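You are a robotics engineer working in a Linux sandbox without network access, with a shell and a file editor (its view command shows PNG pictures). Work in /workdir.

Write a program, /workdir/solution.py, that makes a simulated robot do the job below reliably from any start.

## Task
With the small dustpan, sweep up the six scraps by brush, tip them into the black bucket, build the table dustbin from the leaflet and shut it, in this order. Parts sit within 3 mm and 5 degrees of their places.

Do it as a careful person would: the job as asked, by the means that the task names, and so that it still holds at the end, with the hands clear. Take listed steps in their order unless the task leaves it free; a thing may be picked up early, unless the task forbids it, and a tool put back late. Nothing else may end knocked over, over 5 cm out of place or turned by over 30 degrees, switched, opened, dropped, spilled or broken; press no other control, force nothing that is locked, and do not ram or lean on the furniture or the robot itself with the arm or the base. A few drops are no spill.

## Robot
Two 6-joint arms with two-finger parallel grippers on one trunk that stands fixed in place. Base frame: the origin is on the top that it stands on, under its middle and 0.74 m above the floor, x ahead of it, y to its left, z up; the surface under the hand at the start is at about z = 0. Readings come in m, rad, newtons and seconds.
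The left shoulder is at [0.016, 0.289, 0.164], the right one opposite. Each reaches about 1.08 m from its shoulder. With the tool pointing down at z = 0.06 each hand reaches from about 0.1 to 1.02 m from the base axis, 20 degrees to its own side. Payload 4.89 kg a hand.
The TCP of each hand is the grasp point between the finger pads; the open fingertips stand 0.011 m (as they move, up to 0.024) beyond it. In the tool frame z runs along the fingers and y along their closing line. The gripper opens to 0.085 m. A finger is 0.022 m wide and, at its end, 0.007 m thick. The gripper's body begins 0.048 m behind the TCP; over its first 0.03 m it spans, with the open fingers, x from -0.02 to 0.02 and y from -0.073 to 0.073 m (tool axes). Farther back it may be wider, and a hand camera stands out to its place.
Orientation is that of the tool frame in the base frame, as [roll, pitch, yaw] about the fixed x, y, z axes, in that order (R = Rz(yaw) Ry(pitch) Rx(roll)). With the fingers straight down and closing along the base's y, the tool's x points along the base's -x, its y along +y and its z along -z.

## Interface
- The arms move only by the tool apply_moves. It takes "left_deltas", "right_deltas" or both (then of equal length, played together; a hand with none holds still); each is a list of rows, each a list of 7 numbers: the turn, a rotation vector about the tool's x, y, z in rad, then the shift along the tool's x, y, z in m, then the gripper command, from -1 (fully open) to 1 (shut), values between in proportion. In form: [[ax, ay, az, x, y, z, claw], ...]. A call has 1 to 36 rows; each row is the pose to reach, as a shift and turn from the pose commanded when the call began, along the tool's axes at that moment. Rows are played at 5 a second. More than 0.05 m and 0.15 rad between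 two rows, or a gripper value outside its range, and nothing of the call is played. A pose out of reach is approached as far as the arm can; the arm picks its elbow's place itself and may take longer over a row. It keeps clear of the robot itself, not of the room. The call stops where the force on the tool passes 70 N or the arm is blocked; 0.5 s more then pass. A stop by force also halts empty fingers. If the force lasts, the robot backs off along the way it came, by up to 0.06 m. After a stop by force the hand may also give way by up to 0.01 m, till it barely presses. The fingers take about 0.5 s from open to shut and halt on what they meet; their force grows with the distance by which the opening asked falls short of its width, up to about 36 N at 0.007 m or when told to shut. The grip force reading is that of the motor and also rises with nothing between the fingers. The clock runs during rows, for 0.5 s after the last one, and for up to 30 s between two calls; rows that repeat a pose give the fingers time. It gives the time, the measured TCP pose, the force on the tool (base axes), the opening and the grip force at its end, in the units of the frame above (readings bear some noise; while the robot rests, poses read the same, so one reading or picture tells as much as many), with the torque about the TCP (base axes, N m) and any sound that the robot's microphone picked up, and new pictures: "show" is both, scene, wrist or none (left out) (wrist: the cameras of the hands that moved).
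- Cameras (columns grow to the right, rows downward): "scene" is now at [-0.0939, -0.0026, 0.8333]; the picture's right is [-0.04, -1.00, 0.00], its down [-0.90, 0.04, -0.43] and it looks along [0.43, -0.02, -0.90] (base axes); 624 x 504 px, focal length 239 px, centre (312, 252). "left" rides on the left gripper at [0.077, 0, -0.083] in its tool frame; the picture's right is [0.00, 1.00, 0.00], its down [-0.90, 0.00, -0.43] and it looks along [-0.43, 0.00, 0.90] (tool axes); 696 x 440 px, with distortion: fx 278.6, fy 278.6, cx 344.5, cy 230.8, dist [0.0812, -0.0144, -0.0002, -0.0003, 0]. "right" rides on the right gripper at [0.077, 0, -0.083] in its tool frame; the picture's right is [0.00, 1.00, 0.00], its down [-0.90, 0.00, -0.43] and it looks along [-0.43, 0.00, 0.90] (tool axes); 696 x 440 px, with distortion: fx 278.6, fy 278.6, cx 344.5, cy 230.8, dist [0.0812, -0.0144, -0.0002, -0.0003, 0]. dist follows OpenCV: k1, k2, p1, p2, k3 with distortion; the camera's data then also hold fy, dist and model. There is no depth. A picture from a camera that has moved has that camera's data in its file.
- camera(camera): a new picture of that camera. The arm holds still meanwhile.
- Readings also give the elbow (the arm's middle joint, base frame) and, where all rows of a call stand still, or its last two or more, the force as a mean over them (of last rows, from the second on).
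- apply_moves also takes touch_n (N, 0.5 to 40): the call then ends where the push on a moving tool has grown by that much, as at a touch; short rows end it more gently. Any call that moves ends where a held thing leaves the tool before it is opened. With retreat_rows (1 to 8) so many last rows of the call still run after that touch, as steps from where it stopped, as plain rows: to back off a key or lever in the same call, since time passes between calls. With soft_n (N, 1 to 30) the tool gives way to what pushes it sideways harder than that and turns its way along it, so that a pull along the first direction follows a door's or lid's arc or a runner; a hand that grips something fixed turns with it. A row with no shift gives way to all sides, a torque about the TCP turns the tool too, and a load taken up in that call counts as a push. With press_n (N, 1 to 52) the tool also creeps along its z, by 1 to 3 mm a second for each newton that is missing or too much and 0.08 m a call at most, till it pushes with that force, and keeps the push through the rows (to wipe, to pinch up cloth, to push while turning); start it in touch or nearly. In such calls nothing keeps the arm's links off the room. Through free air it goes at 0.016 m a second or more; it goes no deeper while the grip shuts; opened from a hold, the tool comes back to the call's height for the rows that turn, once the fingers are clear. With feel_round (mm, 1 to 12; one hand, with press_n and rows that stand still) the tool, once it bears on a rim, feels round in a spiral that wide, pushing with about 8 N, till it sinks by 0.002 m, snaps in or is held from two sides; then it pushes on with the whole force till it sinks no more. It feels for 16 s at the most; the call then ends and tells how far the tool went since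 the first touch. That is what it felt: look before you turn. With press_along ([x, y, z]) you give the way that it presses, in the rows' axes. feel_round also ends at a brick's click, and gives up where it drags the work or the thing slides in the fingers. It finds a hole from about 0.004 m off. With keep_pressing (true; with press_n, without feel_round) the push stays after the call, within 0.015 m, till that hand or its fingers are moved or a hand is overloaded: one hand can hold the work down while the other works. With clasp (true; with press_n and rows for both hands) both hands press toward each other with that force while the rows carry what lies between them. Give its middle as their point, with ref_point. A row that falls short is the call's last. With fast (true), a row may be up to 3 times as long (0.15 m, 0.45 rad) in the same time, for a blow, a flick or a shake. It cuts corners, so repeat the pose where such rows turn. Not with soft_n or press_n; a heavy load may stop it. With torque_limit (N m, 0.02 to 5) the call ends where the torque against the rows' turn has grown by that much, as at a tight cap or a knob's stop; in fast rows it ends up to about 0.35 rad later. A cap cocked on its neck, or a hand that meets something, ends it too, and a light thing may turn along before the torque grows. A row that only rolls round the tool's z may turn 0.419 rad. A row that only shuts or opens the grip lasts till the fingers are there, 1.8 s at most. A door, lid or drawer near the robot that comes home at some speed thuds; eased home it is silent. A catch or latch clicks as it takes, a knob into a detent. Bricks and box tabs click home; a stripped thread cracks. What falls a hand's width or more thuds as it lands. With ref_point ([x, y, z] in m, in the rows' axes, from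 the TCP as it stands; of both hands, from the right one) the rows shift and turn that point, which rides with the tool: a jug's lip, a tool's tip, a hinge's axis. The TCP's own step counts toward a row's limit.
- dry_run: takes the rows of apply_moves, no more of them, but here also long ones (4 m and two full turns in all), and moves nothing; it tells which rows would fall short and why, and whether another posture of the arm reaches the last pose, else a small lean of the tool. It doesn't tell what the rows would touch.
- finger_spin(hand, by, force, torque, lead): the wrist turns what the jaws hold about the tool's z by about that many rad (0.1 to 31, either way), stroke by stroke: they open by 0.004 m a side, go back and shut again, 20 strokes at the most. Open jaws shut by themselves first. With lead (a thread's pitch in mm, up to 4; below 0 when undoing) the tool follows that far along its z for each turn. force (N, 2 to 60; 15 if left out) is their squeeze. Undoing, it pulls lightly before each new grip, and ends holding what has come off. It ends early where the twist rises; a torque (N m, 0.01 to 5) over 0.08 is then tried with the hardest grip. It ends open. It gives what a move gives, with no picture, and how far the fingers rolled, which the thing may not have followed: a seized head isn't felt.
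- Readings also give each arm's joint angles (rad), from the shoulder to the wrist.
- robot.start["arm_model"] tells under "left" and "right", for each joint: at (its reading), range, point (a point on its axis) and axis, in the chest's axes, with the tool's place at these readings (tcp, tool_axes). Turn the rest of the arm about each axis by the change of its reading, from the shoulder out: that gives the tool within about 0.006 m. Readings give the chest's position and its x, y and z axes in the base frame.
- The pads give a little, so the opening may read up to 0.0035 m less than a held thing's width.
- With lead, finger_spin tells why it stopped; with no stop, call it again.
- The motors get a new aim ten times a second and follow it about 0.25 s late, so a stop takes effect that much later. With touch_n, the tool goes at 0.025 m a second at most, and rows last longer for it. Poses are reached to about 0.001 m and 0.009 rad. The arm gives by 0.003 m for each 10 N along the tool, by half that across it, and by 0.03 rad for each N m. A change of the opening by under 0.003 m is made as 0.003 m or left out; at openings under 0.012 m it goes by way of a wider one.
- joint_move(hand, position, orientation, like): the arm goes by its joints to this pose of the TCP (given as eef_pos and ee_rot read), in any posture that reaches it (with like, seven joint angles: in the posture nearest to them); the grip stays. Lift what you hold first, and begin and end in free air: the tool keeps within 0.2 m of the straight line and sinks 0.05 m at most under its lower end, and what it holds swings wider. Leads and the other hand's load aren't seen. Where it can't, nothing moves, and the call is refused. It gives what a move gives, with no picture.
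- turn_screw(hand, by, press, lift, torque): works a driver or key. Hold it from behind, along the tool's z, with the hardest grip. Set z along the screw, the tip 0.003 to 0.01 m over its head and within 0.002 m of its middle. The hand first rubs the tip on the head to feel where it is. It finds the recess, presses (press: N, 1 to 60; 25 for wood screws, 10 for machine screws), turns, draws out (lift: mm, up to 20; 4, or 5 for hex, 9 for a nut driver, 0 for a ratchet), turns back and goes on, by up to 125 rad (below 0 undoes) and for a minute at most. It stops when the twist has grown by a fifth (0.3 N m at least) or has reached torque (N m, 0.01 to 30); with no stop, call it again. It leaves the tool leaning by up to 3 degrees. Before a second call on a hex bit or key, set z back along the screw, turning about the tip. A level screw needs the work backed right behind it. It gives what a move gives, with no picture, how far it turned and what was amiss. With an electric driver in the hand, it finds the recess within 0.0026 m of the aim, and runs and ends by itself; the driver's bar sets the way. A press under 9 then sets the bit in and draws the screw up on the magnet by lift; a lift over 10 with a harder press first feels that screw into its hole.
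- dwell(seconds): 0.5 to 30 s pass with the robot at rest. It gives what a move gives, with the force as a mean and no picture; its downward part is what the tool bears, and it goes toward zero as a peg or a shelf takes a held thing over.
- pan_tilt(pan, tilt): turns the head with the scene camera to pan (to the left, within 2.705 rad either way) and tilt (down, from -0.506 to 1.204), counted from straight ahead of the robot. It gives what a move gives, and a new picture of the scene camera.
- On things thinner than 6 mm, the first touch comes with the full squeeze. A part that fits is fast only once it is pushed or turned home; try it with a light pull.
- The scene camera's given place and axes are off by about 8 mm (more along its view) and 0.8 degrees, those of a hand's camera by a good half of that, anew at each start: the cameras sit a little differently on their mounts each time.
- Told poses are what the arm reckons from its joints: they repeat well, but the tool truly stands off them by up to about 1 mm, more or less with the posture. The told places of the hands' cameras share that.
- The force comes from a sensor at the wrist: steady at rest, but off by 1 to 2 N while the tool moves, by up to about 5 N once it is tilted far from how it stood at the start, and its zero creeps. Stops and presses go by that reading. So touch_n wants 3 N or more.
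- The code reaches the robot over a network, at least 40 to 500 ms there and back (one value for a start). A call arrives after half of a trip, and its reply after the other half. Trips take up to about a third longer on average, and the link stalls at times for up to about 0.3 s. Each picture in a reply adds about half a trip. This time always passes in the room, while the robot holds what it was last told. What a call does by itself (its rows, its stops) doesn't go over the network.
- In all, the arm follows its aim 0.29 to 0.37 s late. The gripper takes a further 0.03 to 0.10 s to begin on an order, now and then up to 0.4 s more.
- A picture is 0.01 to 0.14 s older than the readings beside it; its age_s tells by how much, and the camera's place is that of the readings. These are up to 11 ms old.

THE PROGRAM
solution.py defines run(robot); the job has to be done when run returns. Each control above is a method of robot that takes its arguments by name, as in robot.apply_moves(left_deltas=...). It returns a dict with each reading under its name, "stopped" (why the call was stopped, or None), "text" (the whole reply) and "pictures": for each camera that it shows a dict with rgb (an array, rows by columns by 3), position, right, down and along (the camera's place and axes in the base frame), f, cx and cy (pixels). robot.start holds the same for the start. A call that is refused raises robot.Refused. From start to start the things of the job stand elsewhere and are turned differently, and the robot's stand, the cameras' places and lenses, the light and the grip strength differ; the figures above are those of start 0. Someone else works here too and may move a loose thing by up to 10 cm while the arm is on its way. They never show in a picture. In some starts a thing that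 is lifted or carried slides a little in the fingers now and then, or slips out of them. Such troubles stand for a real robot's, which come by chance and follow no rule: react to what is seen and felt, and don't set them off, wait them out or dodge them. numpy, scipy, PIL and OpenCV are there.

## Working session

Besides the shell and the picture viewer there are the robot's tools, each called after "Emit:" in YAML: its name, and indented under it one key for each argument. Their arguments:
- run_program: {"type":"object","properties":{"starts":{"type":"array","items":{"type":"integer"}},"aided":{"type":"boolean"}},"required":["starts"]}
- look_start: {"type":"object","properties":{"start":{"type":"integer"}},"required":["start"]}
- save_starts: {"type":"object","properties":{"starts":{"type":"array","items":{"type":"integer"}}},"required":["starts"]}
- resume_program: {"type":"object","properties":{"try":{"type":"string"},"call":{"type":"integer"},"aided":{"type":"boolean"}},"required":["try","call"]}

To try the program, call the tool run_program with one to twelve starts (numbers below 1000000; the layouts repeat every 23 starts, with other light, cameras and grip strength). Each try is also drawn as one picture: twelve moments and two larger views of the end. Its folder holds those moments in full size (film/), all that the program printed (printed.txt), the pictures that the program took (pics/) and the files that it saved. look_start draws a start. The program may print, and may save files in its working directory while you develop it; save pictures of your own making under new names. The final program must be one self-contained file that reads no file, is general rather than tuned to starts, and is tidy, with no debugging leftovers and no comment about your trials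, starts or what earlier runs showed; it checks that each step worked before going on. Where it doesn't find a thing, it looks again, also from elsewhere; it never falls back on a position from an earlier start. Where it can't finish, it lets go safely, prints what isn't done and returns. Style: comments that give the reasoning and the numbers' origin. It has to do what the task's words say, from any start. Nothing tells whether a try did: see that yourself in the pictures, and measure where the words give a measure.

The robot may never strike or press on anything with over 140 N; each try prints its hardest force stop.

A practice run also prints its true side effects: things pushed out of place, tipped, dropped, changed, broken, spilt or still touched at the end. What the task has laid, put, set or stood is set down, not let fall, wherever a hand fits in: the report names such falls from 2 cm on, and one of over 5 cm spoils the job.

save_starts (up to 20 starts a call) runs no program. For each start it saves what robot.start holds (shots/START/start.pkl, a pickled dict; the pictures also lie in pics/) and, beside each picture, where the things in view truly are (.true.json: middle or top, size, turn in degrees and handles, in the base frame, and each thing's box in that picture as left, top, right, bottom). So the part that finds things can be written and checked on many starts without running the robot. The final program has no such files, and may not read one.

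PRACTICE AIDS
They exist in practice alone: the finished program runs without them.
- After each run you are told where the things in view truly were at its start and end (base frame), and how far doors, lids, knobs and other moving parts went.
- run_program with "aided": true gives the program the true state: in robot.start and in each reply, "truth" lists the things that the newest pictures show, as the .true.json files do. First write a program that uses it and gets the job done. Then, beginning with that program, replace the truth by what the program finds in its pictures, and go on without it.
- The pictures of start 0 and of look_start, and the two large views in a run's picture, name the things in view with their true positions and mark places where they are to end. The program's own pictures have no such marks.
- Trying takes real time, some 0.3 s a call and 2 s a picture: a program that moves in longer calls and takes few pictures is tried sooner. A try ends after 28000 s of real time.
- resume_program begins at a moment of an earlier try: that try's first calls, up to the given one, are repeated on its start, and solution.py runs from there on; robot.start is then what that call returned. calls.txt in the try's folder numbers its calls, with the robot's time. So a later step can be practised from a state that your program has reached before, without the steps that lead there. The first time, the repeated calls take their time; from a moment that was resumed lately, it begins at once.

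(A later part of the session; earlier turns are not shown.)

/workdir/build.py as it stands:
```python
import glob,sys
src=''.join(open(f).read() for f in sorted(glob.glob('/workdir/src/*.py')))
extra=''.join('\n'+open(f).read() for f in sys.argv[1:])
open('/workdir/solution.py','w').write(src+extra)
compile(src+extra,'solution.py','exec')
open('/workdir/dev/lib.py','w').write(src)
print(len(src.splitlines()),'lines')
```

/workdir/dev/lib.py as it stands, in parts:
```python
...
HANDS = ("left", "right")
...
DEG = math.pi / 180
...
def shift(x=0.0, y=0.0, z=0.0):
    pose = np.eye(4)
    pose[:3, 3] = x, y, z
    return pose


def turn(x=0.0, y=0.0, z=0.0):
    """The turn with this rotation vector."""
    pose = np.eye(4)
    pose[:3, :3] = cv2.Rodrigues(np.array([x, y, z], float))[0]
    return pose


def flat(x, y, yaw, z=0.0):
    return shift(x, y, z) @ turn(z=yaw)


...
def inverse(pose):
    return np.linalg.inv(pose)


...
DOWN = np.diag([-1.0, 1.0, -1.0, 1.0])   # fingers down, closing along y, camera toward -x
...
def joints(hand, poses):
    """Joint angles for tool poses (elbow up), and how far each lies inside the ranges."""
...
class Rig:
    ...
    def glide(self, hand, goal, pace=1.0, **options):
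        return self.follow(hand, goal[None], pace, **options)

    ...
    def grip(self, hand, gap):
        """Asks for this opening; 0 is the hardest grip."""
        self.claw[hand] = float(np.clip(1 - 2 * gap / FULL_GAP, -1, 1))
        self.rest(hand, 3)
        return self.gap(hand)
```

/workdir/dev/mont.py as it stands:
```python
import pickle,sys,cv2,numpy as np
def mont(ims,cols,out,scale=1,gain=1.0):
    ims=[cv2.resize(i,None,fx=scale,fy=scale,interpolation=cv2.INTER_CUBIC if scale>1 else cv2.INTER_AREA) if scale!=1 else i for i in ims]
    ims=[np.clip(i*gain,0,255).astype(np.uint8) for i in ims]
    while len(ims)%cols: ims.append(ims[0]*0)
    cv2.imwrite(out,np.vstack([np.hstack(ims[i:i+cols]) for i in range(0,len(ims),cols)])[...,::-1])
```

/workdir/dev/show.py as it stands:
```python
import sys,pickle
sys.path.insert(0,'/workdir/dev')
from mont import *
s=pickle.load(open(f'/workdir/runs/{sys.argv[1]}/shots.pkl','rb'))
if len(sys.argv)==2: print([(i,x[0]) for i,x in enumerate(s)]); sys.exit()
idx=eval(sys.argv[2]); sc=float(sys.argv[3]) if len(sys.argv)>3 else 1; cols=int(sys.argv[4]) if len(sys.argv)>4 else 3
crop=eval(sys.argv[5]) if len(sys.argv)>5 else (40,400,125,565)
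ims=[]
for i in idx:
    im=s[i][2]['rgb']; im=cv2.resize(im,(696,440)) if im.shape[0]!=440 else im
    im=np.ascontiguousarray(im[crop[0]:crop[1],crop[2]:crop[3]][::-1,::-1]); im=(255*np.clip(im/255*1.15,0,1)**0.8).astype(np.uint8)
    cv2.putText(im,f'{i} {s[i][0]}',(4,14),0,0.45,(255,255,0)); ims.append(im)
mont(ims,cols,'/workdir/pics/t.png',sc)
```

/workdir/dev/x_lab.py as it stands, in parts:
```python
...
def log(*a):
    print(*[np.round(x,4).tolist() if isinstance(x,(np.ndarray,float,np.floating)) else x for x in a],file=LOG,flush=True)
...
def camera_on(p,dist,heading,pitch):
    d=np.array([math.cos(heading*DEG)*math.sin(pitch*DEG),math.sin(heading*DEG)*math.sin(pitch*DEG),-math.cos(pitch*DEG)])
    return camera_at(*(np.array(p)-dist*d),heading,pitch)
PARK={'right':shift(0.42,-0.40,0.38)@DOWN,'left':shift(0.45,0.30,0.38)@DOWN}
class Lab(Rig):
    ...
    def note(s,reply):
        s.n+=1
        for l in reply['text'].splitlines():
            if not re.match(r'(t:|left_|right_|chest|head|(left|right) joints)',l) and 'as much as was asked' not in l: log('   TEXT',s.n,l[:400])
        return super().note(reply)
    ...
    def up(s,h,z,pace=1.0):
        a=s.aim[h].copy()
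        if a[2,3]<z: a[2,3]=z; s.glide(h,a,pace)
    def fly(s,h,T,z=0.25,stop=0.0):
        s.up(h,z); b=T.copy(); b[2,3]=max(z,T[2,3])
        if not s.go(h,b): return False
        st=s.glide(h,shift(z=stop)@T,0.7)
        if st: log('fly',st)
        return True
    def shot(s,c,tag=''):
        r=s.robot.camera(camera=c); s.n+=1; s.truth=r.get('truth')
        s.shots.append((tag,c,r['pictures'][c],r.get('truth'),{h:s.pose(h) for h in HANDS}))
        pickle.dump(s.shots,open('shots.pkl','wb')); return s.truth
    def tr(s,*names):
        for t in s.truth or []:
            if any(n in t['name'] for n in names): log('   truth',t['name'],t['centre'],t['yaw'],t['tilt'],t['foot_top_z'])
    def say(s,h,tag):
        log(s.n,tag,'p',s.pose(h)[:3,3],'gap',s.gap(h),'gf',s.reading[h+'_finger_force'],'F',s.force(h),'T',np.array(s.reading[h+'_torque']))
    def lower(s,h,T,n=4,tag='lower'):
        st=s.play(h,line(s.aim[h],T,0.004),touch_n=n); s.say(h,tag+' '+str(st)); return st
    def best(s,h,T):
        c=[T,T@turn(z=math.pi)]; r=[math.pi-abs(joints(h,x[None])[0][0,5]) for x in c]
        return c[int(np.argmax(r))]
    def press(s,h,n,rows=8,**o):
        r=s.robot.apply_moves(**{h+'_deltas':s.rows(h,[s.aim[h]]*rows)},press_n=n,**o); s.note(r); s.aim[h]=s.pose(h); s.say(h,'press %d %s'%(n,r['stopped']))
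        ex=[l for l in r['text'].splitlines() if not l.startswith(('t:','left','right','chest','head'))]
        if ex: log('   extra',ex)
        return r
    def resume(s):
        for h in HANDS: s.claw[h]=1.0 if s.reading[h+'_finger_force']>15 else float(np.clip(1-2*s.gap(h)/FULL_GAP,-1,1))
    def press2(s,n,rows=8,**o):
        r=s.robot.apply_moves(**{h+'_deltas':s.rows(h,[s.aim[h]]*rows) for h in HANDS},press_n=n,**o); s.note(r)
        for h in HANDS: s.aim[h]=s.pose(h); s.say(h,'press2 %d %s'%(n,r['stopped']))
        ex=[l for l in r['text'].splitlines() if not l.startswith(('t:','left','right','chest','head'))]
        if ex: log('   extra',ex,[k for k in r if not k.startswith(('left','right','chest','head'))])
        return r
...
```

View /workdir/pics/t.png

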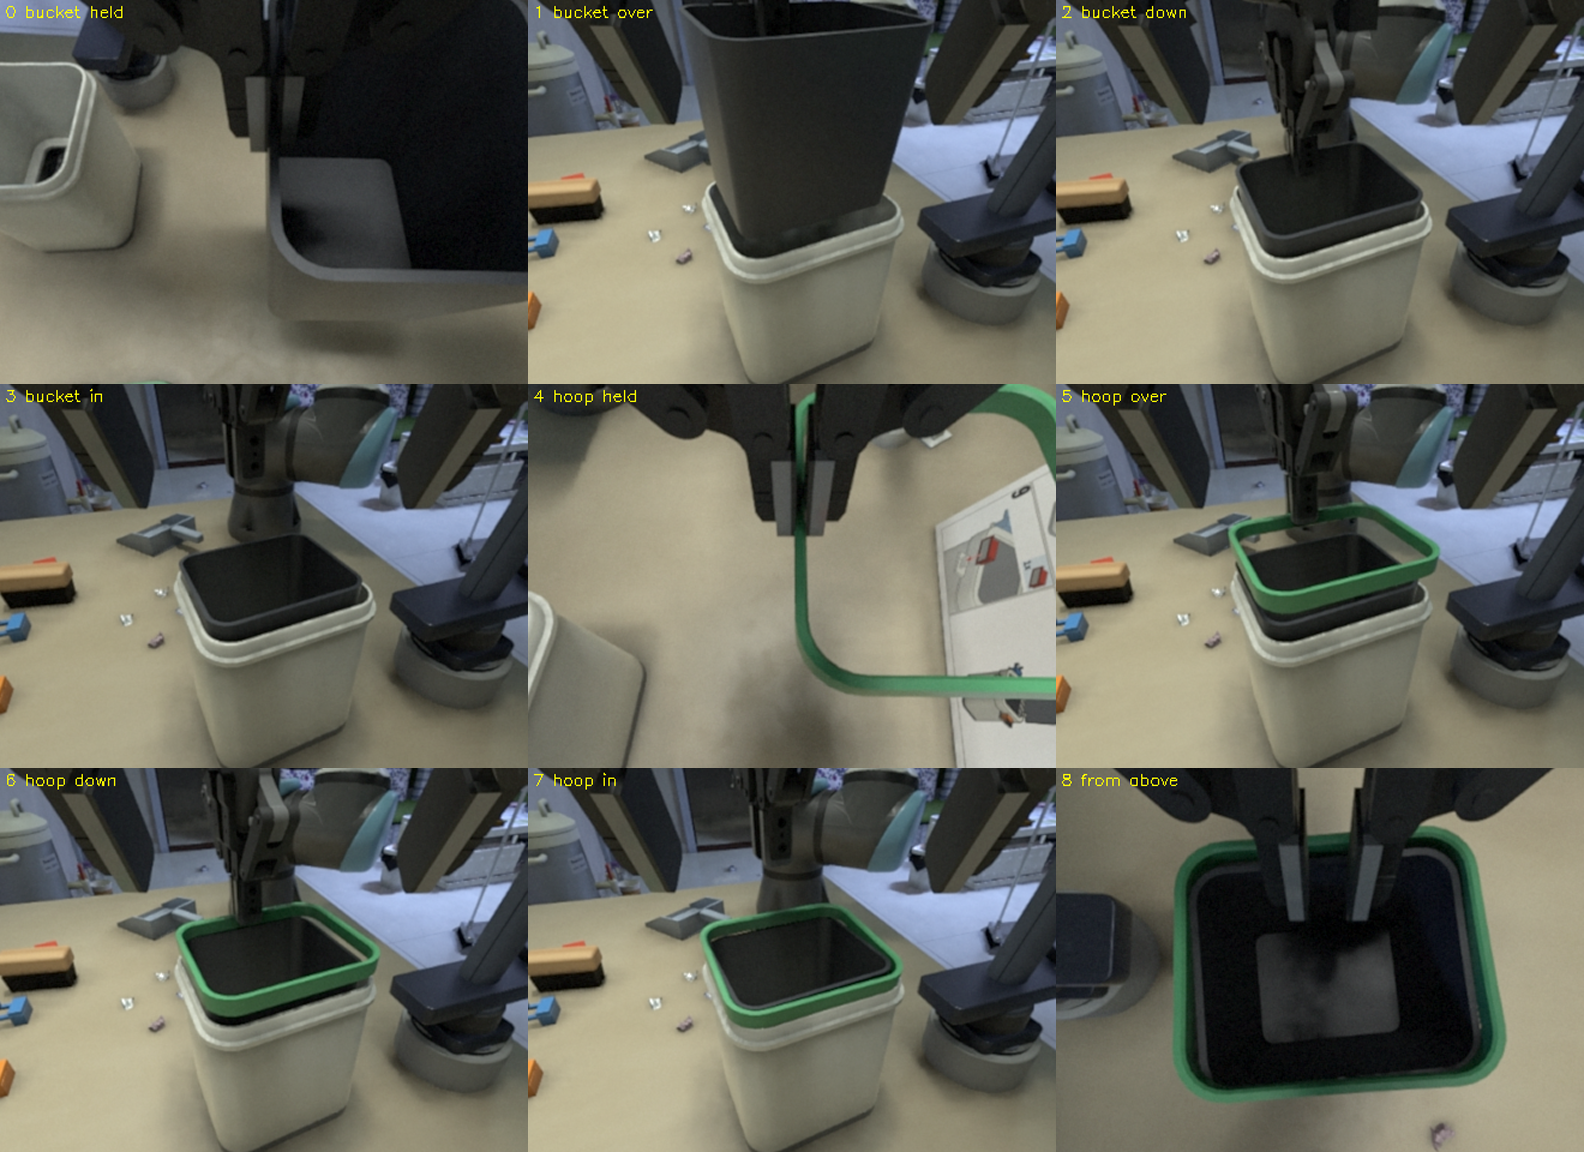

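```bash
cd /workdir; sed -n 158,163p runs/014_start0/calls.txt; cat > dev/x_a.py <<'E'
def run(robot):
    L=Lab(robot); L.resume(); h='right'
    PL=flat(0.196,-0.020,4.5*DEG)
    B=flat(0.198,-0.023,6*DEG,0.046)
    G=shift(0,-0.0475,0.114+0.0244-0.007)@DOWN@turn(z=math.pi)
    L.grip(h,0.02); L.fly(h,B@G,0.22); L.grip(h,0); L.say(h,'grip bucket'); L.glide(h,PL@shift(z=0.0465)@G,0.1); L.grip(h,0.014); L.up(h,0.24); L.shot('left','centred'); L.tr('bucket')
    H=flat(0.444,0.058,96*DEG)
    G=shift(0,0.052,0.012+0.0244-0.006)@DOWN; T=L.best(h,H@G); G=inverse(H)@T
    L.grip(h,0.02); L.fly(h,T,0.24); L.grip(h,0); L.say(h,'grip hoop'); L.up(h,0.24,0.5); L.shot(h,'hoop held'); L.tr('hoop')
    P2=shift(0.001,0.001)@PL@turn(z=math.pi)
    L.fly(h,P2@G,0.24,0.17); L.shot(h,'hoop over'); L.tr('hoop')
    L.lower(h,shift(z=0.14)@P2@G); L.shot('left','hoop down'); L.tr('hoop','bucket')
    L.grip(h,0.014); L.up(h,0.24); L.shot('left','hoop in'); L.tr('hoop','shell','bucket'); L.fly(h,PARK[h],0.3)
    # collar: truth middle is 0.0125 toward the front of the ring's middle
    h='left'
    C=flat(0.502,0.404,39.5*DEG)@shift(0,0.0125)
    G=shift(0.025,-0.0525,0.03+0.022-0.02)@DOWN; T=L.best(h,C@G); G=inverse(C)@T
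    L.grip(h,0.03); L.fly(h,T,0.3); L.shot(h,'collar open'); L.grip(h,0); L.say(h,'grip collar'); L.up(h,0.24,0.5); L.say(h,'lifted'); L.shot(h,'collar held'); L.tr('collar')
    L.grip('right',0.085); L.fly('right',camera_on((0.196,-0.02,0.16),0.24,100,70),0.3)
    L.fly(h,PL@G,0.24,0.19); L.shot(h,'collar over'); L.shot('right','collar over'); L.tr('collar')
    L.lower(h,shift(z=0.12)@PL@G); L.shot('right','collar down'); L.tr('collar','hoop','bucket')
    L.grip(h,0.028); L.up(h,0.33); L.shot('right','collar on'); L.tr('collar','hoop','bucket','shell','lid')
E
python3 build.py dev/x_lab.py dev/x_a.py
```

```text
158 273.4 s apply_moves
159 274.5 s apply_moves
160 274.6 s camera
161 275.7 s apply_moves
162 279.8 s apply_moves
163 280.8 s apply_moves
313 lines
```

Emit:
resume_program:
  try: "014_start0"
  call: 160
  aided: true

```text
start 0: the program crashed; ended at 348 s after 45 calls; force stops 0; side effects: none; picture: runs/015_start0/film.png
truly, at the start (base frame, m): small dustpan middle [0.251, -0.421, 0.02], turned 37.0 degrees; black bucket middle [0.264, 0.343, 0.057], turned -178.0 degrees; bin plinth middle [0.195, -0.018, 0.011], turned -175.0 degrees; small bag roll middle [0.338, 0.001, 0.013], turned -141.0 degrees; small bag roll middle [0.451, -0.056, 0.013], turned 103.0 degrees; charcoal pod middle [0.357, 0.184, 0.012], turned 12.0 degrees; liner hoop middle [0.444, 0.058, 0.006], turned -84.0 degrees; bin shell middle [0.146, 0.156, 0.069], turned 50.0 degrees; lid collar middle [0.502, 0.404, 0.018], turned 39.0 degrees; brush comb middle [0.453, -0.117, 0.011], turned 1.0 degrees; brush hook middle [0.458, -0.225, 0.012], turned 180.0 degrees; label clip middle [0.443, -0.381, 0.009], turned -169.0 degrees; hand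 brush middle [0.435, -0.292, 0.042], turned -10.0 degrees; bristles middle [0.433, -0.301, 0.015], turned to -0.0 degrees (shut -45.0, open 45.0); bristles middle [0.436, -0.284, 0.015], turned to -0.0 degrees (shut -45.0, open 45.0); leaflet middle [0.625, 0.004, 0.133], turned -91.0 degrees
truly, at the end (base frame, m): small dustpan middle [0.251, -0.421, 0.02], turned 37.0 degrees; black bucket middle [0.197, -0.021, 0.103], turned -175.0 degrees; bin plinth middle [0.196, -0.019, 0.011], turned -176.0 degrees; liner hoop middle [0.197, -0.02, 0.156], turned 5.0 degrees; bin shell middle [0.196, -0.019, 0.081], turned 4.0 degrees; lid collar middle [0.197, -0.031, 0.159], turned 5.0 degrees; brush comb middle [0.453, -0.117, 0.011], turned 1.0 degrees; brush hook middle [0.458, -0.225, 0.012], turned 180.0 degrees; label clip middle [0.443, -0.381, 0.009], turned -169.0 degrees; table bin lid middle [0.191, 0.038, 0.226], turned to 96.0 degrees (shut 0.0, open 96.0); toffee wrapper middle [0.193, -0.178, 0.006], turned -169.0 degrees; milk sweet wrapper middle [0.256, -0.196, 0.007], turned -65.0 degrees; paper crumb middle [0.214, -0.249, 0.007], turned -118.0 degrees; foil crumb middle [0.281, -0.253, 0.005], turned -12.0 degrees; torn wrapper corner middle [0.329, -0.209, 0.006], turned 94.0 degrees; hand brush middle [0.435, -0.292, 0.042], turned -10.0 degrees
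truly, parts that move: bristles turns from -45 (shut) to 45 (open) degrees: -0 at the start, -0 to -0 on the way, -0 at the end; bristles turns from -45 (shut) to 45 (open) degrees: -0 at the start, -0 to -0 on the way, -0 at the end; table bin lid turns from 0 (shut) to 96 (open) degrees: 96 at the start, 96 to 96 on the way, 96 at the end; bristles turns from -45 (shut) to 45 (open) degrees: -0 at the start, -0 to -0 on the way, -0 at the end
Traceback (most recent call last):
  File "solution.py", line 406, in run
    L.grip(h,0.028); L.up(h,0.33); L.shot('right','collar on'); L.tr('collar','hoop','bucket','shell','lid')
                                                                ~~~~^^^^^^^^^^^^^^^^^^^^^^^^^^^^^^^^^^^^^^^^
  File "solution.py", line 358, in tr
    if any(n in t['name'] for n in names): log('   truth',t['name'],t['centre'],t['yaw'],t['tilt'],t['foot_top_z'])
                                                                                ~^^^^^^^
KeyError: 'yaw'
```

```bash
cd /workdir; ./lg; python3 dev/show.py 015_start0 "[2,3,4,5,6,7,8,9,10]" 1.2 3 "(80,400,125,565)"
```

```text
4 grip bucket p [0.2038, -0.0693, 0.1778] gap 0.0033 gf 31.0 F [0.4, 0.0, 0.8] T [0.08, -0.11, -0.04]
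   truth black bucket [0.197, -0.021, 0.103] -175.0 0 [0.046, 0.16]
12 grip hoop p [0.3924, 0.054, 0.0311] gap 0.0041 gf 32.3 F [-0.3, -0.2, 0.6] T [0.0, -0.07, 0.01]
   truth liner hoop [0.444, 0.058, 0.215] -84.0 0 [0.209, 0.222]
   truth liner hoop [0.198, -0.019, 0.176] 5.0 0 [0.17, 0.183]
18 lower TOUCH p [0.2017, -0.0699, 0.191] gap 0.0041 gf 32.9 F [-0.2, -0.8, 1.4] T [0.12, -0.11, 0.02]
   truth black bucket [0.197, -0.021, 0.103] -175.0 0 [0.046, 0.16]
   truth liner hoop [0.198, -0.018, 0.166] 5.0 0 [0.16, 0.173]
   truth black bucket [0.197, -0.021, 0.103] -175.0 0 [0.046, 0.16]
   truth liner hoop [0.196, -0.019, 0.162] 6.0 6 [0.15, 0.173]
   truth bin shell [0.195, -0.019, 0.081] 4.0 0 [0.012, 0.15]
31 grip collar p [0.5462, 0.3891, 0.0322] gap 0.0148 gf 35.8 F [0.1, 0.1, 1.1] T [-0.1, -0.05, 0.01]
32 lifted p [0.5469, 0.3893, 0.2406] gap 0.0148 gf 36.4 F [-0.7, 0.0, -1.2] T [-0.03, -0.15, -0.01]
   truth lid collar [0.503, 0.404, 0.227] 40.0 0 [0.208, 0.245]
   truth lid collar [0.198, -0.033, 0.208] 5.0 1 [0.189, 0.228]
41 lower TOUCH p [0.2252, -0.07, 0.1737] gap 0.0148 gf 35.7 F [-0.2, 0.9, 1.9] T [-0.15, 0.02, -0.01]
   truth black bucket [0.198, -0.021, 0.103] -175.0 0 [0.046, 0.16]
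   truth liner hoop [0.197, -0.02, 0.156] 5.0 0 [0.15, 0.163]
   truth lid collar [0.198, -0.033, 0.162] 5.0 3 [0.139, 0.185]
   truth black bucket [0.197, -0.021, 0.103] -175.0 0 [0.046, 0.16]
   truth liner hoop [0.197, -0.02, 0.156] 5.0 0 [0.15, 0.163]
   truth bin shell [0.196, -0.019, 0.081] 4.0 0 [0.012, 0.15]
   truth lid collar [0.197, -0.031, 0.159] 5.0 0 [0.141, 0.177]
```

View /workdir/pics/t.png

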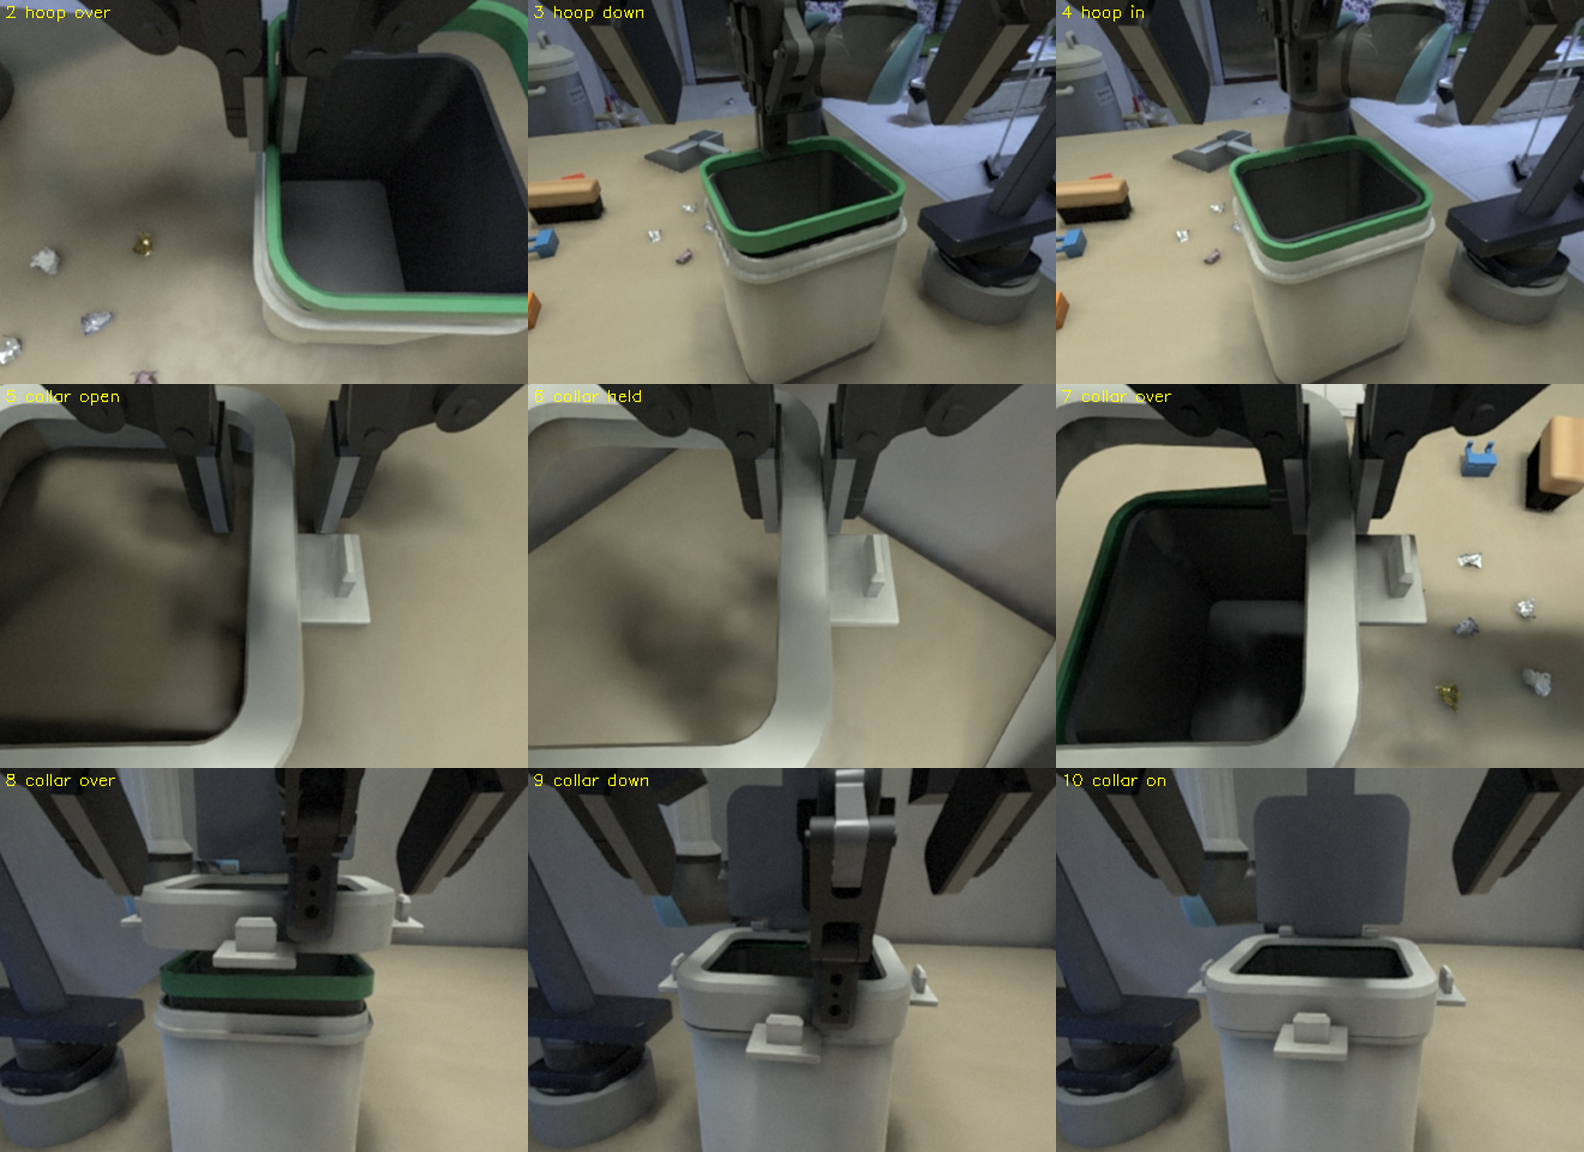

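```bash
cd /workdir; sed -i "s/t\['yaw'\],t\['tilt'\],t\['foot_top_z'\]/t.get('yaw'),t.get('tilt'),t.get('foot_top_z'),t.get('angle','') if 'yaw' in t else t/" dev/x_lab.py; cat > dev/x_a.py <<'E'
def run(robot):
    L=Lab(robot); L.resume()
    C=flat(0.1962,-0.0193,4.7*DEG,0.140); lean=20*DEG
    L.fly('right',PARK['right'],0.33)
    for h,s in (('left',-1),('right',1)):
        L.grip(h,0)
        T=C@flat(s*0.061,0,90*DEG,0.031)@turn(x=s*lean)@DOWN@shift(z=-0.0244)
        log(h,T[:3,:3],joints(h,T[None])[0][0])
        L.fly(h,T,0.33,0.012); L.lower(h,shift(z=-0.01)@T)
    for n in (5,8,11,15,20):
        r=L.press2(n); L.shot('scene','pressed'); L.tr('collar')
        if 'heard' in r: break
    for h in HANDS: L.up(h,0.33)
    L.fly('left',PARK['left'],0.33); h='right'; L.grip('left',0.085)
    # clips: the body's middle lies opposite the prongs
    for name,src,dst in (('comb',flat(0.453,-0.117,1*DEG)@shift(-0.0075),C@flat(0.083,0,0)),('hook',flat(0.458,-0.225,0)@shift(-0.0085),C@flat(-0.083,0,math.pi))):
        for G in (shift(z=0.008+0.0215)@DOWN,shift(z=0.008+0.0215)@DOWN@turn(z=math.pi)):
            if min(joints(h,np.array([src@G,dst@G]))[1])>0 and (G[0,0]>0 or name=='hook'): break
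        log(G[0,0])
        L.grip(h,0.042); L.fly(h,src@G,0.33); L.grip(h,0); L.say(h,'grip '+name); L.up(h,0.33); L.shot(h,name+' held'); L.tr(name)
        L.fly(h,dst@G,0.33,0.03); L.shot(h,name+' over'); L.tr(name,'collar')
        L.lower(h,shift(z=-0.005)@dst@G); L.shot(h,name+' down'); L.tr(name,'collar')
        for n in (5,10,15,20,25):
            r=L.press(h,n); L.shot(h,'pressed'); L.tr(name)
            if 'heard' in r: break
        L.grip(h,0.042); L.up(h,0.33); L.shot(h,name+' on'); L.tr(name,'collar','lid')
E
python3 build.py dev/x_lab.py dev/x_a.py; tail -2 runs/015_start0/calls.txt
```

```text
313 lines
204 348.3 s apply_moves
205 348.4 s camera
```

Emit:
resume_program:
  try: "015_start0"
  call: 205
  aided: true

```text
start 0: the program ran to its end; ended at 467 s after 72 calls; force stops 6, the hardest at 102 N; side effects: none; picture: runs/016_start0/film.png
truly, at the start (base frame, m): small dustpan middle [0.251, -0.421, 0.02], turned 37.0 degrees; black bucket middle [0.264, 0.343, 0.057], turned -178.0 degrees; bin plinth middle [0.195, -0.018, 0.011], turned -175.0 degrees; small bag roll middle [0.338, 0.001, 0.013], turned -141.0 degrees; small bag roll middle [0.451, -0.056, 0.013], turned 103.0 degrees; charcoal pod middle [0.357, 0.184, 0.012], turned 12.0 degrees; liner hoop middle [0.444, 0.058, 0.006], turned -84.0 degrees; bin shell middle [0.146, 0.156, 0.069], turned 50.0 degrees; lid collar middle [0.502, 0.404, 0.018], turned 39.0 degrees; brush comb middle [0.453, -0.117, 0.011], turned 1.0 degrees; brush hook middle [0.458, -0.225, 0.012], turned 180.0 degrees; label clip middle [0.443, -0.381, 0.009], turned -169.0 degrees; hand brush middle [0.435, -0.292, 0.042], turned -10.0 degrees; bristles middle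 [0.433, -0.301, 0.015], turned to -0.0 degrees (shut -45.0, open 45.0); bristles middle [0.436, -0.284, 0.015], turned to -0.0 degrees (shut -45.0, open 45.0); leaflet middle [0.625, 0.004, 0.133], turned -91.0 degrees
truly, at the end (base frame, m): small dustpan middle [0.251, -0.421, 0.02], turned 37.0 degrees; black bucket middle [0.199, -0.015, 0.103], turned -171.0 degrees; bin plinth middle [0.198, -0.014, 0.011], turned -171.0 degrees; liner hoop middle [0.199, -0.015, 0.156], turned 9.0 degrees; bin shell middle [0.198, -0.014, 0.081], turned 9.0 degrees; lid collar middle [0.2, -0.026, 0.158], turned 9.0 degrees; brush comb middle [0.487, 0.0, 0.011], turned 28.0 degrees; brush hook middle [0.171, -0.01, 0.059], turned -36.0 degrees; label clip middle [0.443, -0.381, 0.009], turned -169.0 degrees; table bin lid middle [0.189, 0.043, 0.225], turned to 96.0 degrees (shut 0.0, open 96.0); toffee wrapper middle [0.193, -0.178, 0.006], turned -169.0 degrees; paper crumb middle [0.294, -0.149, 0.007], turned 41.0 degrees; milk sweet wrapper middle [0.256, -0.196, 0.007], turned -65.0 degrees; torn wrapper corner middle [0.329, -0.209, 0.006], turned 94.0 degrees; foil crumb middle [0.281, -0.253, 0.005], turned -12.0 degrees; hand brush middle [0.434, -0.295, 0.042], turned -10.0 degrees
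truly, parts that move: bristles turns from -45 (shut) to 45 (open) degrees: -0 at the start, -0 to -0 on the way, -0 at the end; bristles turns from -45 (shut) to 45 (open) degrees: -0 at the start, -0 to -0 on the way, -0 at the end; bristles turns from -45 (shut) to 45 (open) degrees: -0 at the start, -0.5 to -0 on the way, -0.5 at the end; table bin lid turns from 0 (shut) to 96 (open) degrees: 96 at the start, 93 to 96 on the way, 96 at the end; bristles turns from -45 (shut) to 45 (open) degrees: 0.1 at the start, 0.1 to 0.1 on the way, 0.1 at the end; bristles turns from -45 (shut) to 45 (open) degrees: 0.3 at the start, 0.3 to 0.3 on the way, 0.3 at the end; bristles turns from -45 (shut) to 45 (open) degrees: 5.2 at the start, 5.2 to 5.2 on the way, 5.2 at the end; bristles turns from -45 (shut) to 45 (open) degrees: 0.2 at the start, 0.2 to 0.2 on the way, 0.2 at the end
```

```bash
cd /workdir; ./lg; python3 dev/show.py 016_start0
```

```text
left [[0.0819, -0.9365, 0.3409], [-0.9966, -0.077, 0.028], [0.0, -0.342, -0.9397]] [1.3039, -0.0459, 2.0757, 2.0966, 1.9137, 2.9452]
8 lower TOUCH p [0.127, -0.0257, 0.1931] gap 0.0 gf 29.1 F [-1.2, -0.6, 1.3] T [0.03, -0.11, 0.03]
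right [[0.0819, -0.9365, -0.3409], [-0.9966, -0.077, -0.028], [0.0, 0.342, -0.9397]] [0.693, 0.0535, 1.8778, 1.6416, 1.3733, -0.9887]
12 lower TOUCH p [0.2656, -0.0132, 0.1935] gap 0.0 gf 28.9 F [0.9, -0.2, 1.6] T [0.05, 0.11, -0.02]
13 press2 5 None p [0.1272, -0.0259, 0.193] gap 0.0 gf 28.2 F [-1.2, 0.2, 2.5] T [0.05, -0.14, 0.04]
13 press2 5 None p [0.2654, -0.0131, 0.1934] gap 0.0 gf 29.4 F [2.5, -0.9, 6.1] T [0.05, 0.09, 0.01]
   truth lid collar [0.197, -0.032, 0.159] 5.0 0 [0.141, 0.177] 
15 press2 8 None p [0.1273, -0.0261, 0.1928] gap 0.0 gf 29.0 F [-3.8, 1.0, 7.3] T [0.07, -0.11, 0.07]
15 press2 8 None p [0.2654, -0.013, 0.1933] gap 0.0 gf 29.1 F [2.6, -1.2, 6.3] T [0.07, 0.06, 0.02]
   truth lid collar [0.197, -0.032, 0.159] 5.0 0 [0.141, 0.177] 
   TEXT 17 heard: snap
17 press2 11 None p [0.1274, -0.0258, 0.1921] gap 0.0 gf 29.1 F [-4.1, 2.1, 10.5] T [0.06, -0.05, 0.02]
17 press2 11 None p [0.2651, -0.0133, 0.1924] gap 0.0 gf 28.8 F [4.2, -2.5, 11.0] T [0.05, 0.06, -0.01]
   extra ['heard: snap'] ['stopped', 'text', 't', 'heard', 'truth', 'pictures']
   truth lid collar [0.197, -0.032, 0.158] 5.0 0 [0.14, 0.176] 
   TEXT 21 left hand out of reach, approached as far as the arm can: row 6 (row 6: the arm would meet the other arm; short by 0.019 m and 0.07 rad)
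   TEXT 21 stops so far: 1, the hardest at 102 N
   TEXT 21 stopped in row 6 (left hand): the force on the tool passed its limit at 102 N (the readings are from after the stop) (hand on the other arm); the commanded pose is now the measured one
left stopped in row 6 (left hand): the force on the tool passed its limit at 102 N (the readings are from after the stop) (hand on the other arm); the commanded pose is now the measured one
   TEXT 22 stops so far: 2, the hardest at 102 N
   TEXT 22 stopped in row 5 (left hand): the force on the tool passed its limit at 73 N (the readings are from after the stop); the commanded pose is now the measured one
fly stopped in row 5 (left hand): the force on the tool passed its limit at 73 N (the readings are from after the stop); the commanded pose is now the measured one
   TEXT 23 stops so far: 2, the hardest at 102 N
SHORT left 0.0097 0.0162
1.0
   TEXT 24 stops so far: 2, the hardest at 102 N
SHORT right 0.0401 0.2238
   TEXT 25 stops so far: 2, the hardest at 102 N
SHORT right 0.0131 0.0606
   TEXT 26 stops so far: 2, the hardest at 102 N
   TEXT 27 stops so far: 2, the hardest at 102 N
27 grip comb p [0.4452, -0.117, 0.0303] gap 0.03 gf 35.9 F [-1.2, -0.9, 3.5] T [0.07, -0.08, 0.02]
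   TEXT 28 stops so far: 2, the hardest at 102 N
   truth brush comb [0.454, -0.117, 0.311] 1.0 0 [0.3, 0.322] 
   TEXT 30 stops so far: 2, the hardest at 102 N
SHORT right 0.0133 0.1354
   TEXT 31 right hand out of reach, approached as far as the arm can: row 4 (row 4: the arm would meet the other arm; short by 0.023 m and 0.017 rad)
   TEXT 31 stops so far: 3, the hardest at 102 N
   TEXT 31 stopped in row 5 (left hand): the force on the tool passed its limit at 71 N (the readings are from after the stop) (hand on the other arm); the commanded pose is now the measured one
fly stopped in row 5 (left hand): the force on the tool passed its limit at 71 N (the readings are from after the stop) (hand on the other arm); the commanded pose is now the measured one
   truth lid collar [0.197, -0.031, 0.158] 5.0 0 [0.14, 0.176] 
   truth brush comb [0.304, -0.018, 0.282] 5.0 8 [0.268, 0.295] 
   TEXT 33 stops so far: 3, the hardest at 102 N
33 lower TOUCH p [0.2973, -0.0193, 0.3008] gap 0.03 gf 36.1 F [3.5, -1.1, 0.3] T [0.1, 0.36, 0.03]
   truth lid collar [0.197, -0.031, 0.158] 5.0 0 [0.14, 0.176] 
   truth brush comb [0.303, -0.018, 0.281] 5.0 8 [0.267, 0.294] 
   TEXT 35 stops so far: 3, the hardest at 102 N
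35 press 5 None p [0.2978, -0.0188, 0.3001] gap 0.03 gf 35.2 F [4.7, -2.6, 3.5] T [0.25, 0.6, 0.12]
   extra ['stops so far: 3, the hardest at 102 N']
   truth brush comb [0.304, -0.017, 0.28] 5.0 7 [0.267, 0.293] 
   TEXT 37 stops so far: 3, the hardest at 102 N
37 press 10 None p [0.2973, -0.0185, 0.2963] gap 0.03 gf 35.8 F [5.9, -2.7, 8.0] T [0.28, 0.87, 0.1]
   extra ['stops so far: 3, the hardest at 102 N']
   truth brush comb [0.303, -0.017, 0.276] 5.0 7 [0.263, 0.29] 
   TEXT 39 stops so far: 3, the hardest at 102 N
39 press 15 None p [0.2968, -0.0182, 0.2909] gap 0.03 gf 35.4 F [7.2, -3.2, 11.4] T [0.37, 1.09, 0.08]
   extra ['stops so far: 3, the hardest at 102 N']
   truth brush comb [0.303, -0.017, 0.271] 5.0 8 [0.257, 0.284] 
   TEXT 41 stops so far: 3, the hardest at 102 N
41 press 20 None p [0.2962, -0.0182, 0.2856] gap 0.03 gf 35.4 F [8.3, -2.4, 17.1] T [0.3, 1.4, 0.09]
   extra ['stops so far: 3, the hardest at 102 N']
   truth brush comb [0.302, -0.017, 0.265] 5.0 8 [0.252, 0.279] 
   TEXT 43 stops so far: 3, the hardest at 102 N
43 press 25 None p [0.2962, -0.0173, 0.2811] gap 0.03 gf 35.7 F [7.6, -2.0, 21.7] T [0.31, 1.53, 0.08]
   extra ['stops so far: 3, the hardest at 102 N']
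   truth brush comb [0.302, -0.016, 0.261] 5.0 8 [0.247, 0.275] 
   TEXT 45 right hand out of reach, approached as far as the arm can: row 1 (row 1: the arm can't take that pose from this posture; short by 0.0 m and 0.087 rad)
   TEXT 45 heard: thud
   TEXT 45 stops so far: 3, the hardest at 102 N
SHORT right 0.0099 0.0489
   TEXT 46 stops so far: 3, the hardest at 102 N
SHORT right 0.0197 0.009
   truth lid collar [0.197, -0.031, 0.158] 5.0 0 [0.14, 0.176] 
   truth brush comb [0.487, 0.0, 0.011] 28.0 0 [0.0, 0.022] 
   truth table bin lid [0.191, 0.039, 0.225] None None None {'name': 'table bin lid', 'centre': [0.191, 0.039, 0.225], 'handles': [[0.191, 0.046, 0.289]], 'moves': 'turns', 'axis': [-1.0, -0.08, 0.0], 'pivot': [0.192, 0.034, 0.172], 'now': 96.0, 'shut_open': [0.0, 96.0]}
-1.0
   TEXT 48 stops so far: 3, the hardest at 102 N
   TEXT 49 stops so far: 3, the hardest at 102 N
   TEXT 50 stops so far: 3, the hardest at 102 N
   TEXT 51 stops so far: 3, the hardest at 102 N
   TEXT 52 stops so far: 3, the hardest at 102 N
52 grip hook p [0.4499, -0.2265, 0.031] gap 0.03 gf 35.1 F [-0.8, -0.4, 3.5] T [0.05, -0.04, 0.01]
   TEXT 53 stops so far: 3, the hardest at 102 N
   truth brush hook [0.457, -0.226, 0.312] 180.0 0 [0.3, 0.324] 
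   TEXT 55 right hand out of reach, approached as far as the arm can: row 22 (row 22: the arm would meet the other arm; short by 0.016 m and 0.14 rad)
   TEXT 55 stops so far: 4, the hardest at 102 N
   TEXT 55 stopped in row 22 (right hand): the force on the tool passed its limit at 70 N (the readings are from after the stop) (hand on the other arm); the commanded pose is now the measured one
right stopped in row 22 (right hand): the force on the tool passed its limit at 70 N (the readings are from after the stop) (hand on the other arm); the commanded pose is now the measured one
   TEXT 56 stops so far: 5, the hardest at 102 N
   TEXT 56 stopped in row 6 (right hand): the force on the tool passed its limit at 74 N (the readings are from after the stop) (hand on the other arm); the commanded pose is now the measured one
fly stopped in row 6 (right hand): the force on the tool passed its limit at 74 N (the readings are from after the stop) (hand on the other arm); the commanded pose is now the measured one
   truth lid collar [0.2, -0.027, 0.158] 9.0 0 [0.14, 0.176] 
   truth brush hook [0.196, -0.038, 0.289] -34.0 8 [0.274, 0.304] 
   TEXT 58 stops so far: 5, the hardest at 102 N
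58 lower TOUCH p [0.2037, -0.0436, 0.3064] gap 0.03 gf 35.9 F [1.3, -1.7, 1.2] T [0.12, 0.05, -0.11]
   truth lid collar [0.2, -0.026, 0.158] 9.0 0 [0.14, 0.176] 
   truth brush hook [0.196, -0.037, 0.289] -34.0 9 [0.274, 0.303] 
   TEXT 60 stops so far: 5, the hardest at 102 N
60 press 5 None p [0.2042, -0.0441, 0.302] gap 0.03 gf 35.5 F [0.2, -2.3, 2.7] T [0.16, -0.05, -0.05]
   extra ['stops so far: 5, the hardest at 102 N']
   truth brush hook [0.196, -0.037, 0.285] -34.0 9 [0.27, 0.299] 
   TEXT 62 stops so far: 5, the hardest at 102 N
62 press 10 None p [0.2029, -0.0431, 0.2952] gap 0.03 gf 35.7 F [1.1, -5.5, 4.0] T [0.4, 0.0, -0.16]
   extra ['stops so far: 5, the hardest at 102 N']
   truth brush hook [0.195, -0.036, 0.277] -34.0 9 [0.263, 0.292] 
   TEXT 64 stops so far: 5, the hardest at 102 N
64 press 15 None p [0.2027, -0.041, 0.2806] gap 0.03 gf 35.4 F [1.8, -2.0, 1.2] T [0.14, 0.05, -0.13]
   extra ['stops so far: 5, the hardest at 102 N']
   truth brush hook [0.194, -0.035, 0.263] -34.0 9 [0.248, 0.278] 
   TEXT 66 stops so far: 5, the hardest at 102 N
66 press 20 None p [0.1994, -0.0377, 0.2531] gap 0.03 gf 35.6 F [2.4, -0.9, 1.6] T [0.09, 0.1, -0.15]
   extra ['stops so far: 5, the hardest at 102 N']
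   truth brush hook [0.191, -0.031, 0.235] -34.0 9 [0.221, 0.25] 
   TEXT 68 stops so far: 5, the hardest at 102 N
68 press 25 None p [0.1954, -0.033, 0.2122] gap 0.03 gf 35.9 F [0.9, -0.2, 0.4] T [0.01, 0.1, 0.03]
   extra ['stops so far: 5, the hardest at 102 N']
   truth brush hook [0.187, -0.026, 0.194] -34.0 8 [0.18, 0.209] 
   TEXT 70 heard: thud
   TEXT 70 stops so far: 5, the hardest at 102 N
   TEXT 71 stops so far: 6, the hardest at 102 N
   TEXT 71 stopped in row 5 (left hand): the force on the tool passed its limit at 77 N (the readings are from after the stop) (hand on the other arm); the commanded pose is now the measured one
   truth lid collar [0.2, -0.026, 0.158] 9.0 0 [0.14, 0.176] 
   truth brush hook [0.171, -0.01, 0.059] -36.0 35 [0.04, 0.078] 
   truth table bin lid [0.189, 0.043, 0.225] None None None {'name': 'table bin lid', 'centre': [0.189, 0.043, 0.225], 'handles': [[0.188, 0.05, 0.289]], 'moves': 'turns', 'axis': [-0.99, -0.16, 0.0], 'pivot': [0.189, 0.039, 0.172], 'now': 96.0, 'shut_open': [0.0, 96.0]}
[(0, 'pressed'), (1, 'pressed'), (2, 'pressed'), (3, 'comb held'), (4, 'comb over'), (5, 'comb down'), (6, 'pressed'), (7, 'pressed'), (8, 'pressed'), (9, 'pressed'), (10, 'pressed'), (11, 'comb on'), (12, 'hook held'), (13, 'hook over'), (14, 'hook down'), (15, 'pressed'), (16, 'pressed'), (17, 'pressed'), (18, 'pressed'), (19, 'pressed'), (20, 'hook on')]
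```

```bash
cd /workdir; sed -i "s/(t:|left_|right_|chest/(t:|stops so|left_|right_|chest/; s/('t:','left','right','chest','head')/('t:','left','right','chest','head','stops so')/" dev/x_lab.py; python3 - <<'E'
s=open('/workdir/dev/x_a.py').read()
a=s.index("    L.fly('right',PARK");b=s.index("    # clips")
s=s[:a]+"""    L.glide('right',shift(0.12,-0.2,0.1)@L.aim['right']); L.fly('right',PARK['right'],0.33); L.fly('left',PARK['left'],0.33); h='right'; L.grip('left',0.085)
"""+s[b:]
s=s.replace("L.tr(name,'collar','lid')","L.tr(name,'collar')")
s+="""    L.fly(h,PARK[h],0.33); L.fly('left',camera_on((0.196,-0.02,0.16),0.22,-160,50),0.35); L.shot('left','clips')
"""
open('/workdir/dev/x_a.py','w').write(s)
E
python3 build.py dev/x_lab.py dev/x_a.py
```

```text
313 lines
```

Emit:
resume_program:
  try: "016_start0"
  call: 225
  aided: true

```text
start 0: the program ran to its end; ended at 486 s after 55 calls; force stops 0; side effects: desk brush tipped; picture: runs/017_start0/film.png
truly, at the start (base frame, m): small dustpan middle [0.251, -0.421, 0.02], turned 37.0 degrees; black bucket middle [0.264, 0.343, 0.057], turned -178.0 degrees; bin plinth middle [0.195, -0.018, 0.011], turned -175.0 degrees; small bag roll middle [0.338, 0.001, 0.013], turned -141.0 degrees; small bag roll middle [0.451, -0.056, 0.013], turned 103.0 degrees; charcoal pod middle [0.357, 0.184, 0.012], turned 12.0 degrees; liner hoop middle [0.444, 0.058, 0.006], turned -84.0 degrees; bin shell middle [0.146, 0.156, 0.069], turned 50.0 degrees; lid collar middle [0.502, 0.404, 0.018], turned 39.0 degrees; brush comb middle [0.453, -0.117, 0.011], turned 1.0 degrees; brush hook middle [0.458, -0.225, 0.012], turned 180.0 degrees; label clip middle [0.443, -0.381, 0.009],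 turned -169.0 degrees; hand brush middle [0.435, -0.292, 0.042], turned -10.0 degrees; bristles middle [0.433, -0.301, 0.015], turned to -0.0 degrees (shut -45.0, open 45.0); bristles middle [0.436, -0.284, 0.015], turned to -0.0 degrees (shut -45.0, open 45.0); leaflet middle [0.625, 0.004, 0.133], turned -91.0 degrees
truly, at the end (base frame, m): small dustpan middle [0.251, -0.421, 0.02], turned 37.0 degrees; bin plinth middle [0.196, -0.019, 0.011], turned -176.0 degrees; small bag roll middle [0.235, -0.015, 0.025], turned -176.0 degrees; small bag roll middle [0.158, -0.021, 0.025], turned -176.0 degrees; charcoal pod middle [0.196, -0.018, 0.024], turned 17.0 degrees; bin shell middle [0.18, 0.123, 0.068], turned 6.0 degrees; lid collar middle [0.172, 0.2, 0.078], turned 6.0 degrees; brush comb middle [0.263, 0.207, 0.065], turned 6.0 degrees; brush hook middle [0.08, 0.189, 0.066], turned 6.0 degrees; label clip middle [0.443, -0.381, 0.009], turned -169.0 degrees; paper crumb middle [0.294, -0.149, 0.007], turned 41.0 degrees; toffee wrapper middle [0.193, -0.178, 0.006], turned -169.0 degrees; milk sweet wrapper middle [0.256, -0.196, 0.007], turned -65.0 degrees; torn wrapper corner middle [0.329, -0.209, 0.006], turned 94.0 degrees; paper crumb middle [0.214, -0.249, 0.007], turned -118.0 degrees; foil crumb middle [0.281, -0.253, 0.005], turned -12.0 degrees
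truly, parts that move: bristles turns from -45 (shut) to 45 (open) degrees: -0 at the start, -0 to -0 on the way, -0 at the end; bristles turns from -45 (shut) to 45 (open) degrees: -0 at the start, -0 to -0 on the way, -0 at the end; table bin lid turns from 0 (shut) to 96 (open) degrees: 96 at the start, 96 to 96 on the way, 96 at the end; bristles turns from -45 (shut) to 45 (open) degrees: -0 at the start, -0 to 0.8 on the way, 0.8 at the end; bristles turns from -45 (shut) to 45 (open) degrees: 26.8 at the start, 26.8 to 26.8 on the way, 26.8 at the end; bristles turns from -45 (shut) to 45 (open) degrees: 0.2 at the start, 0.2 to 0.2 on the way, 0.2 at the end; bristles turns from -45 (shut) to 45 (open) degrees: 0.8 at the start, 0.8 to 0.8 on the way, 0.8 at the end; bristles turns from -45 (shut) to 45 (open) degrees: 0.6 at the start, 0.6 to 0.6 on the way, 0.6 at the end
```

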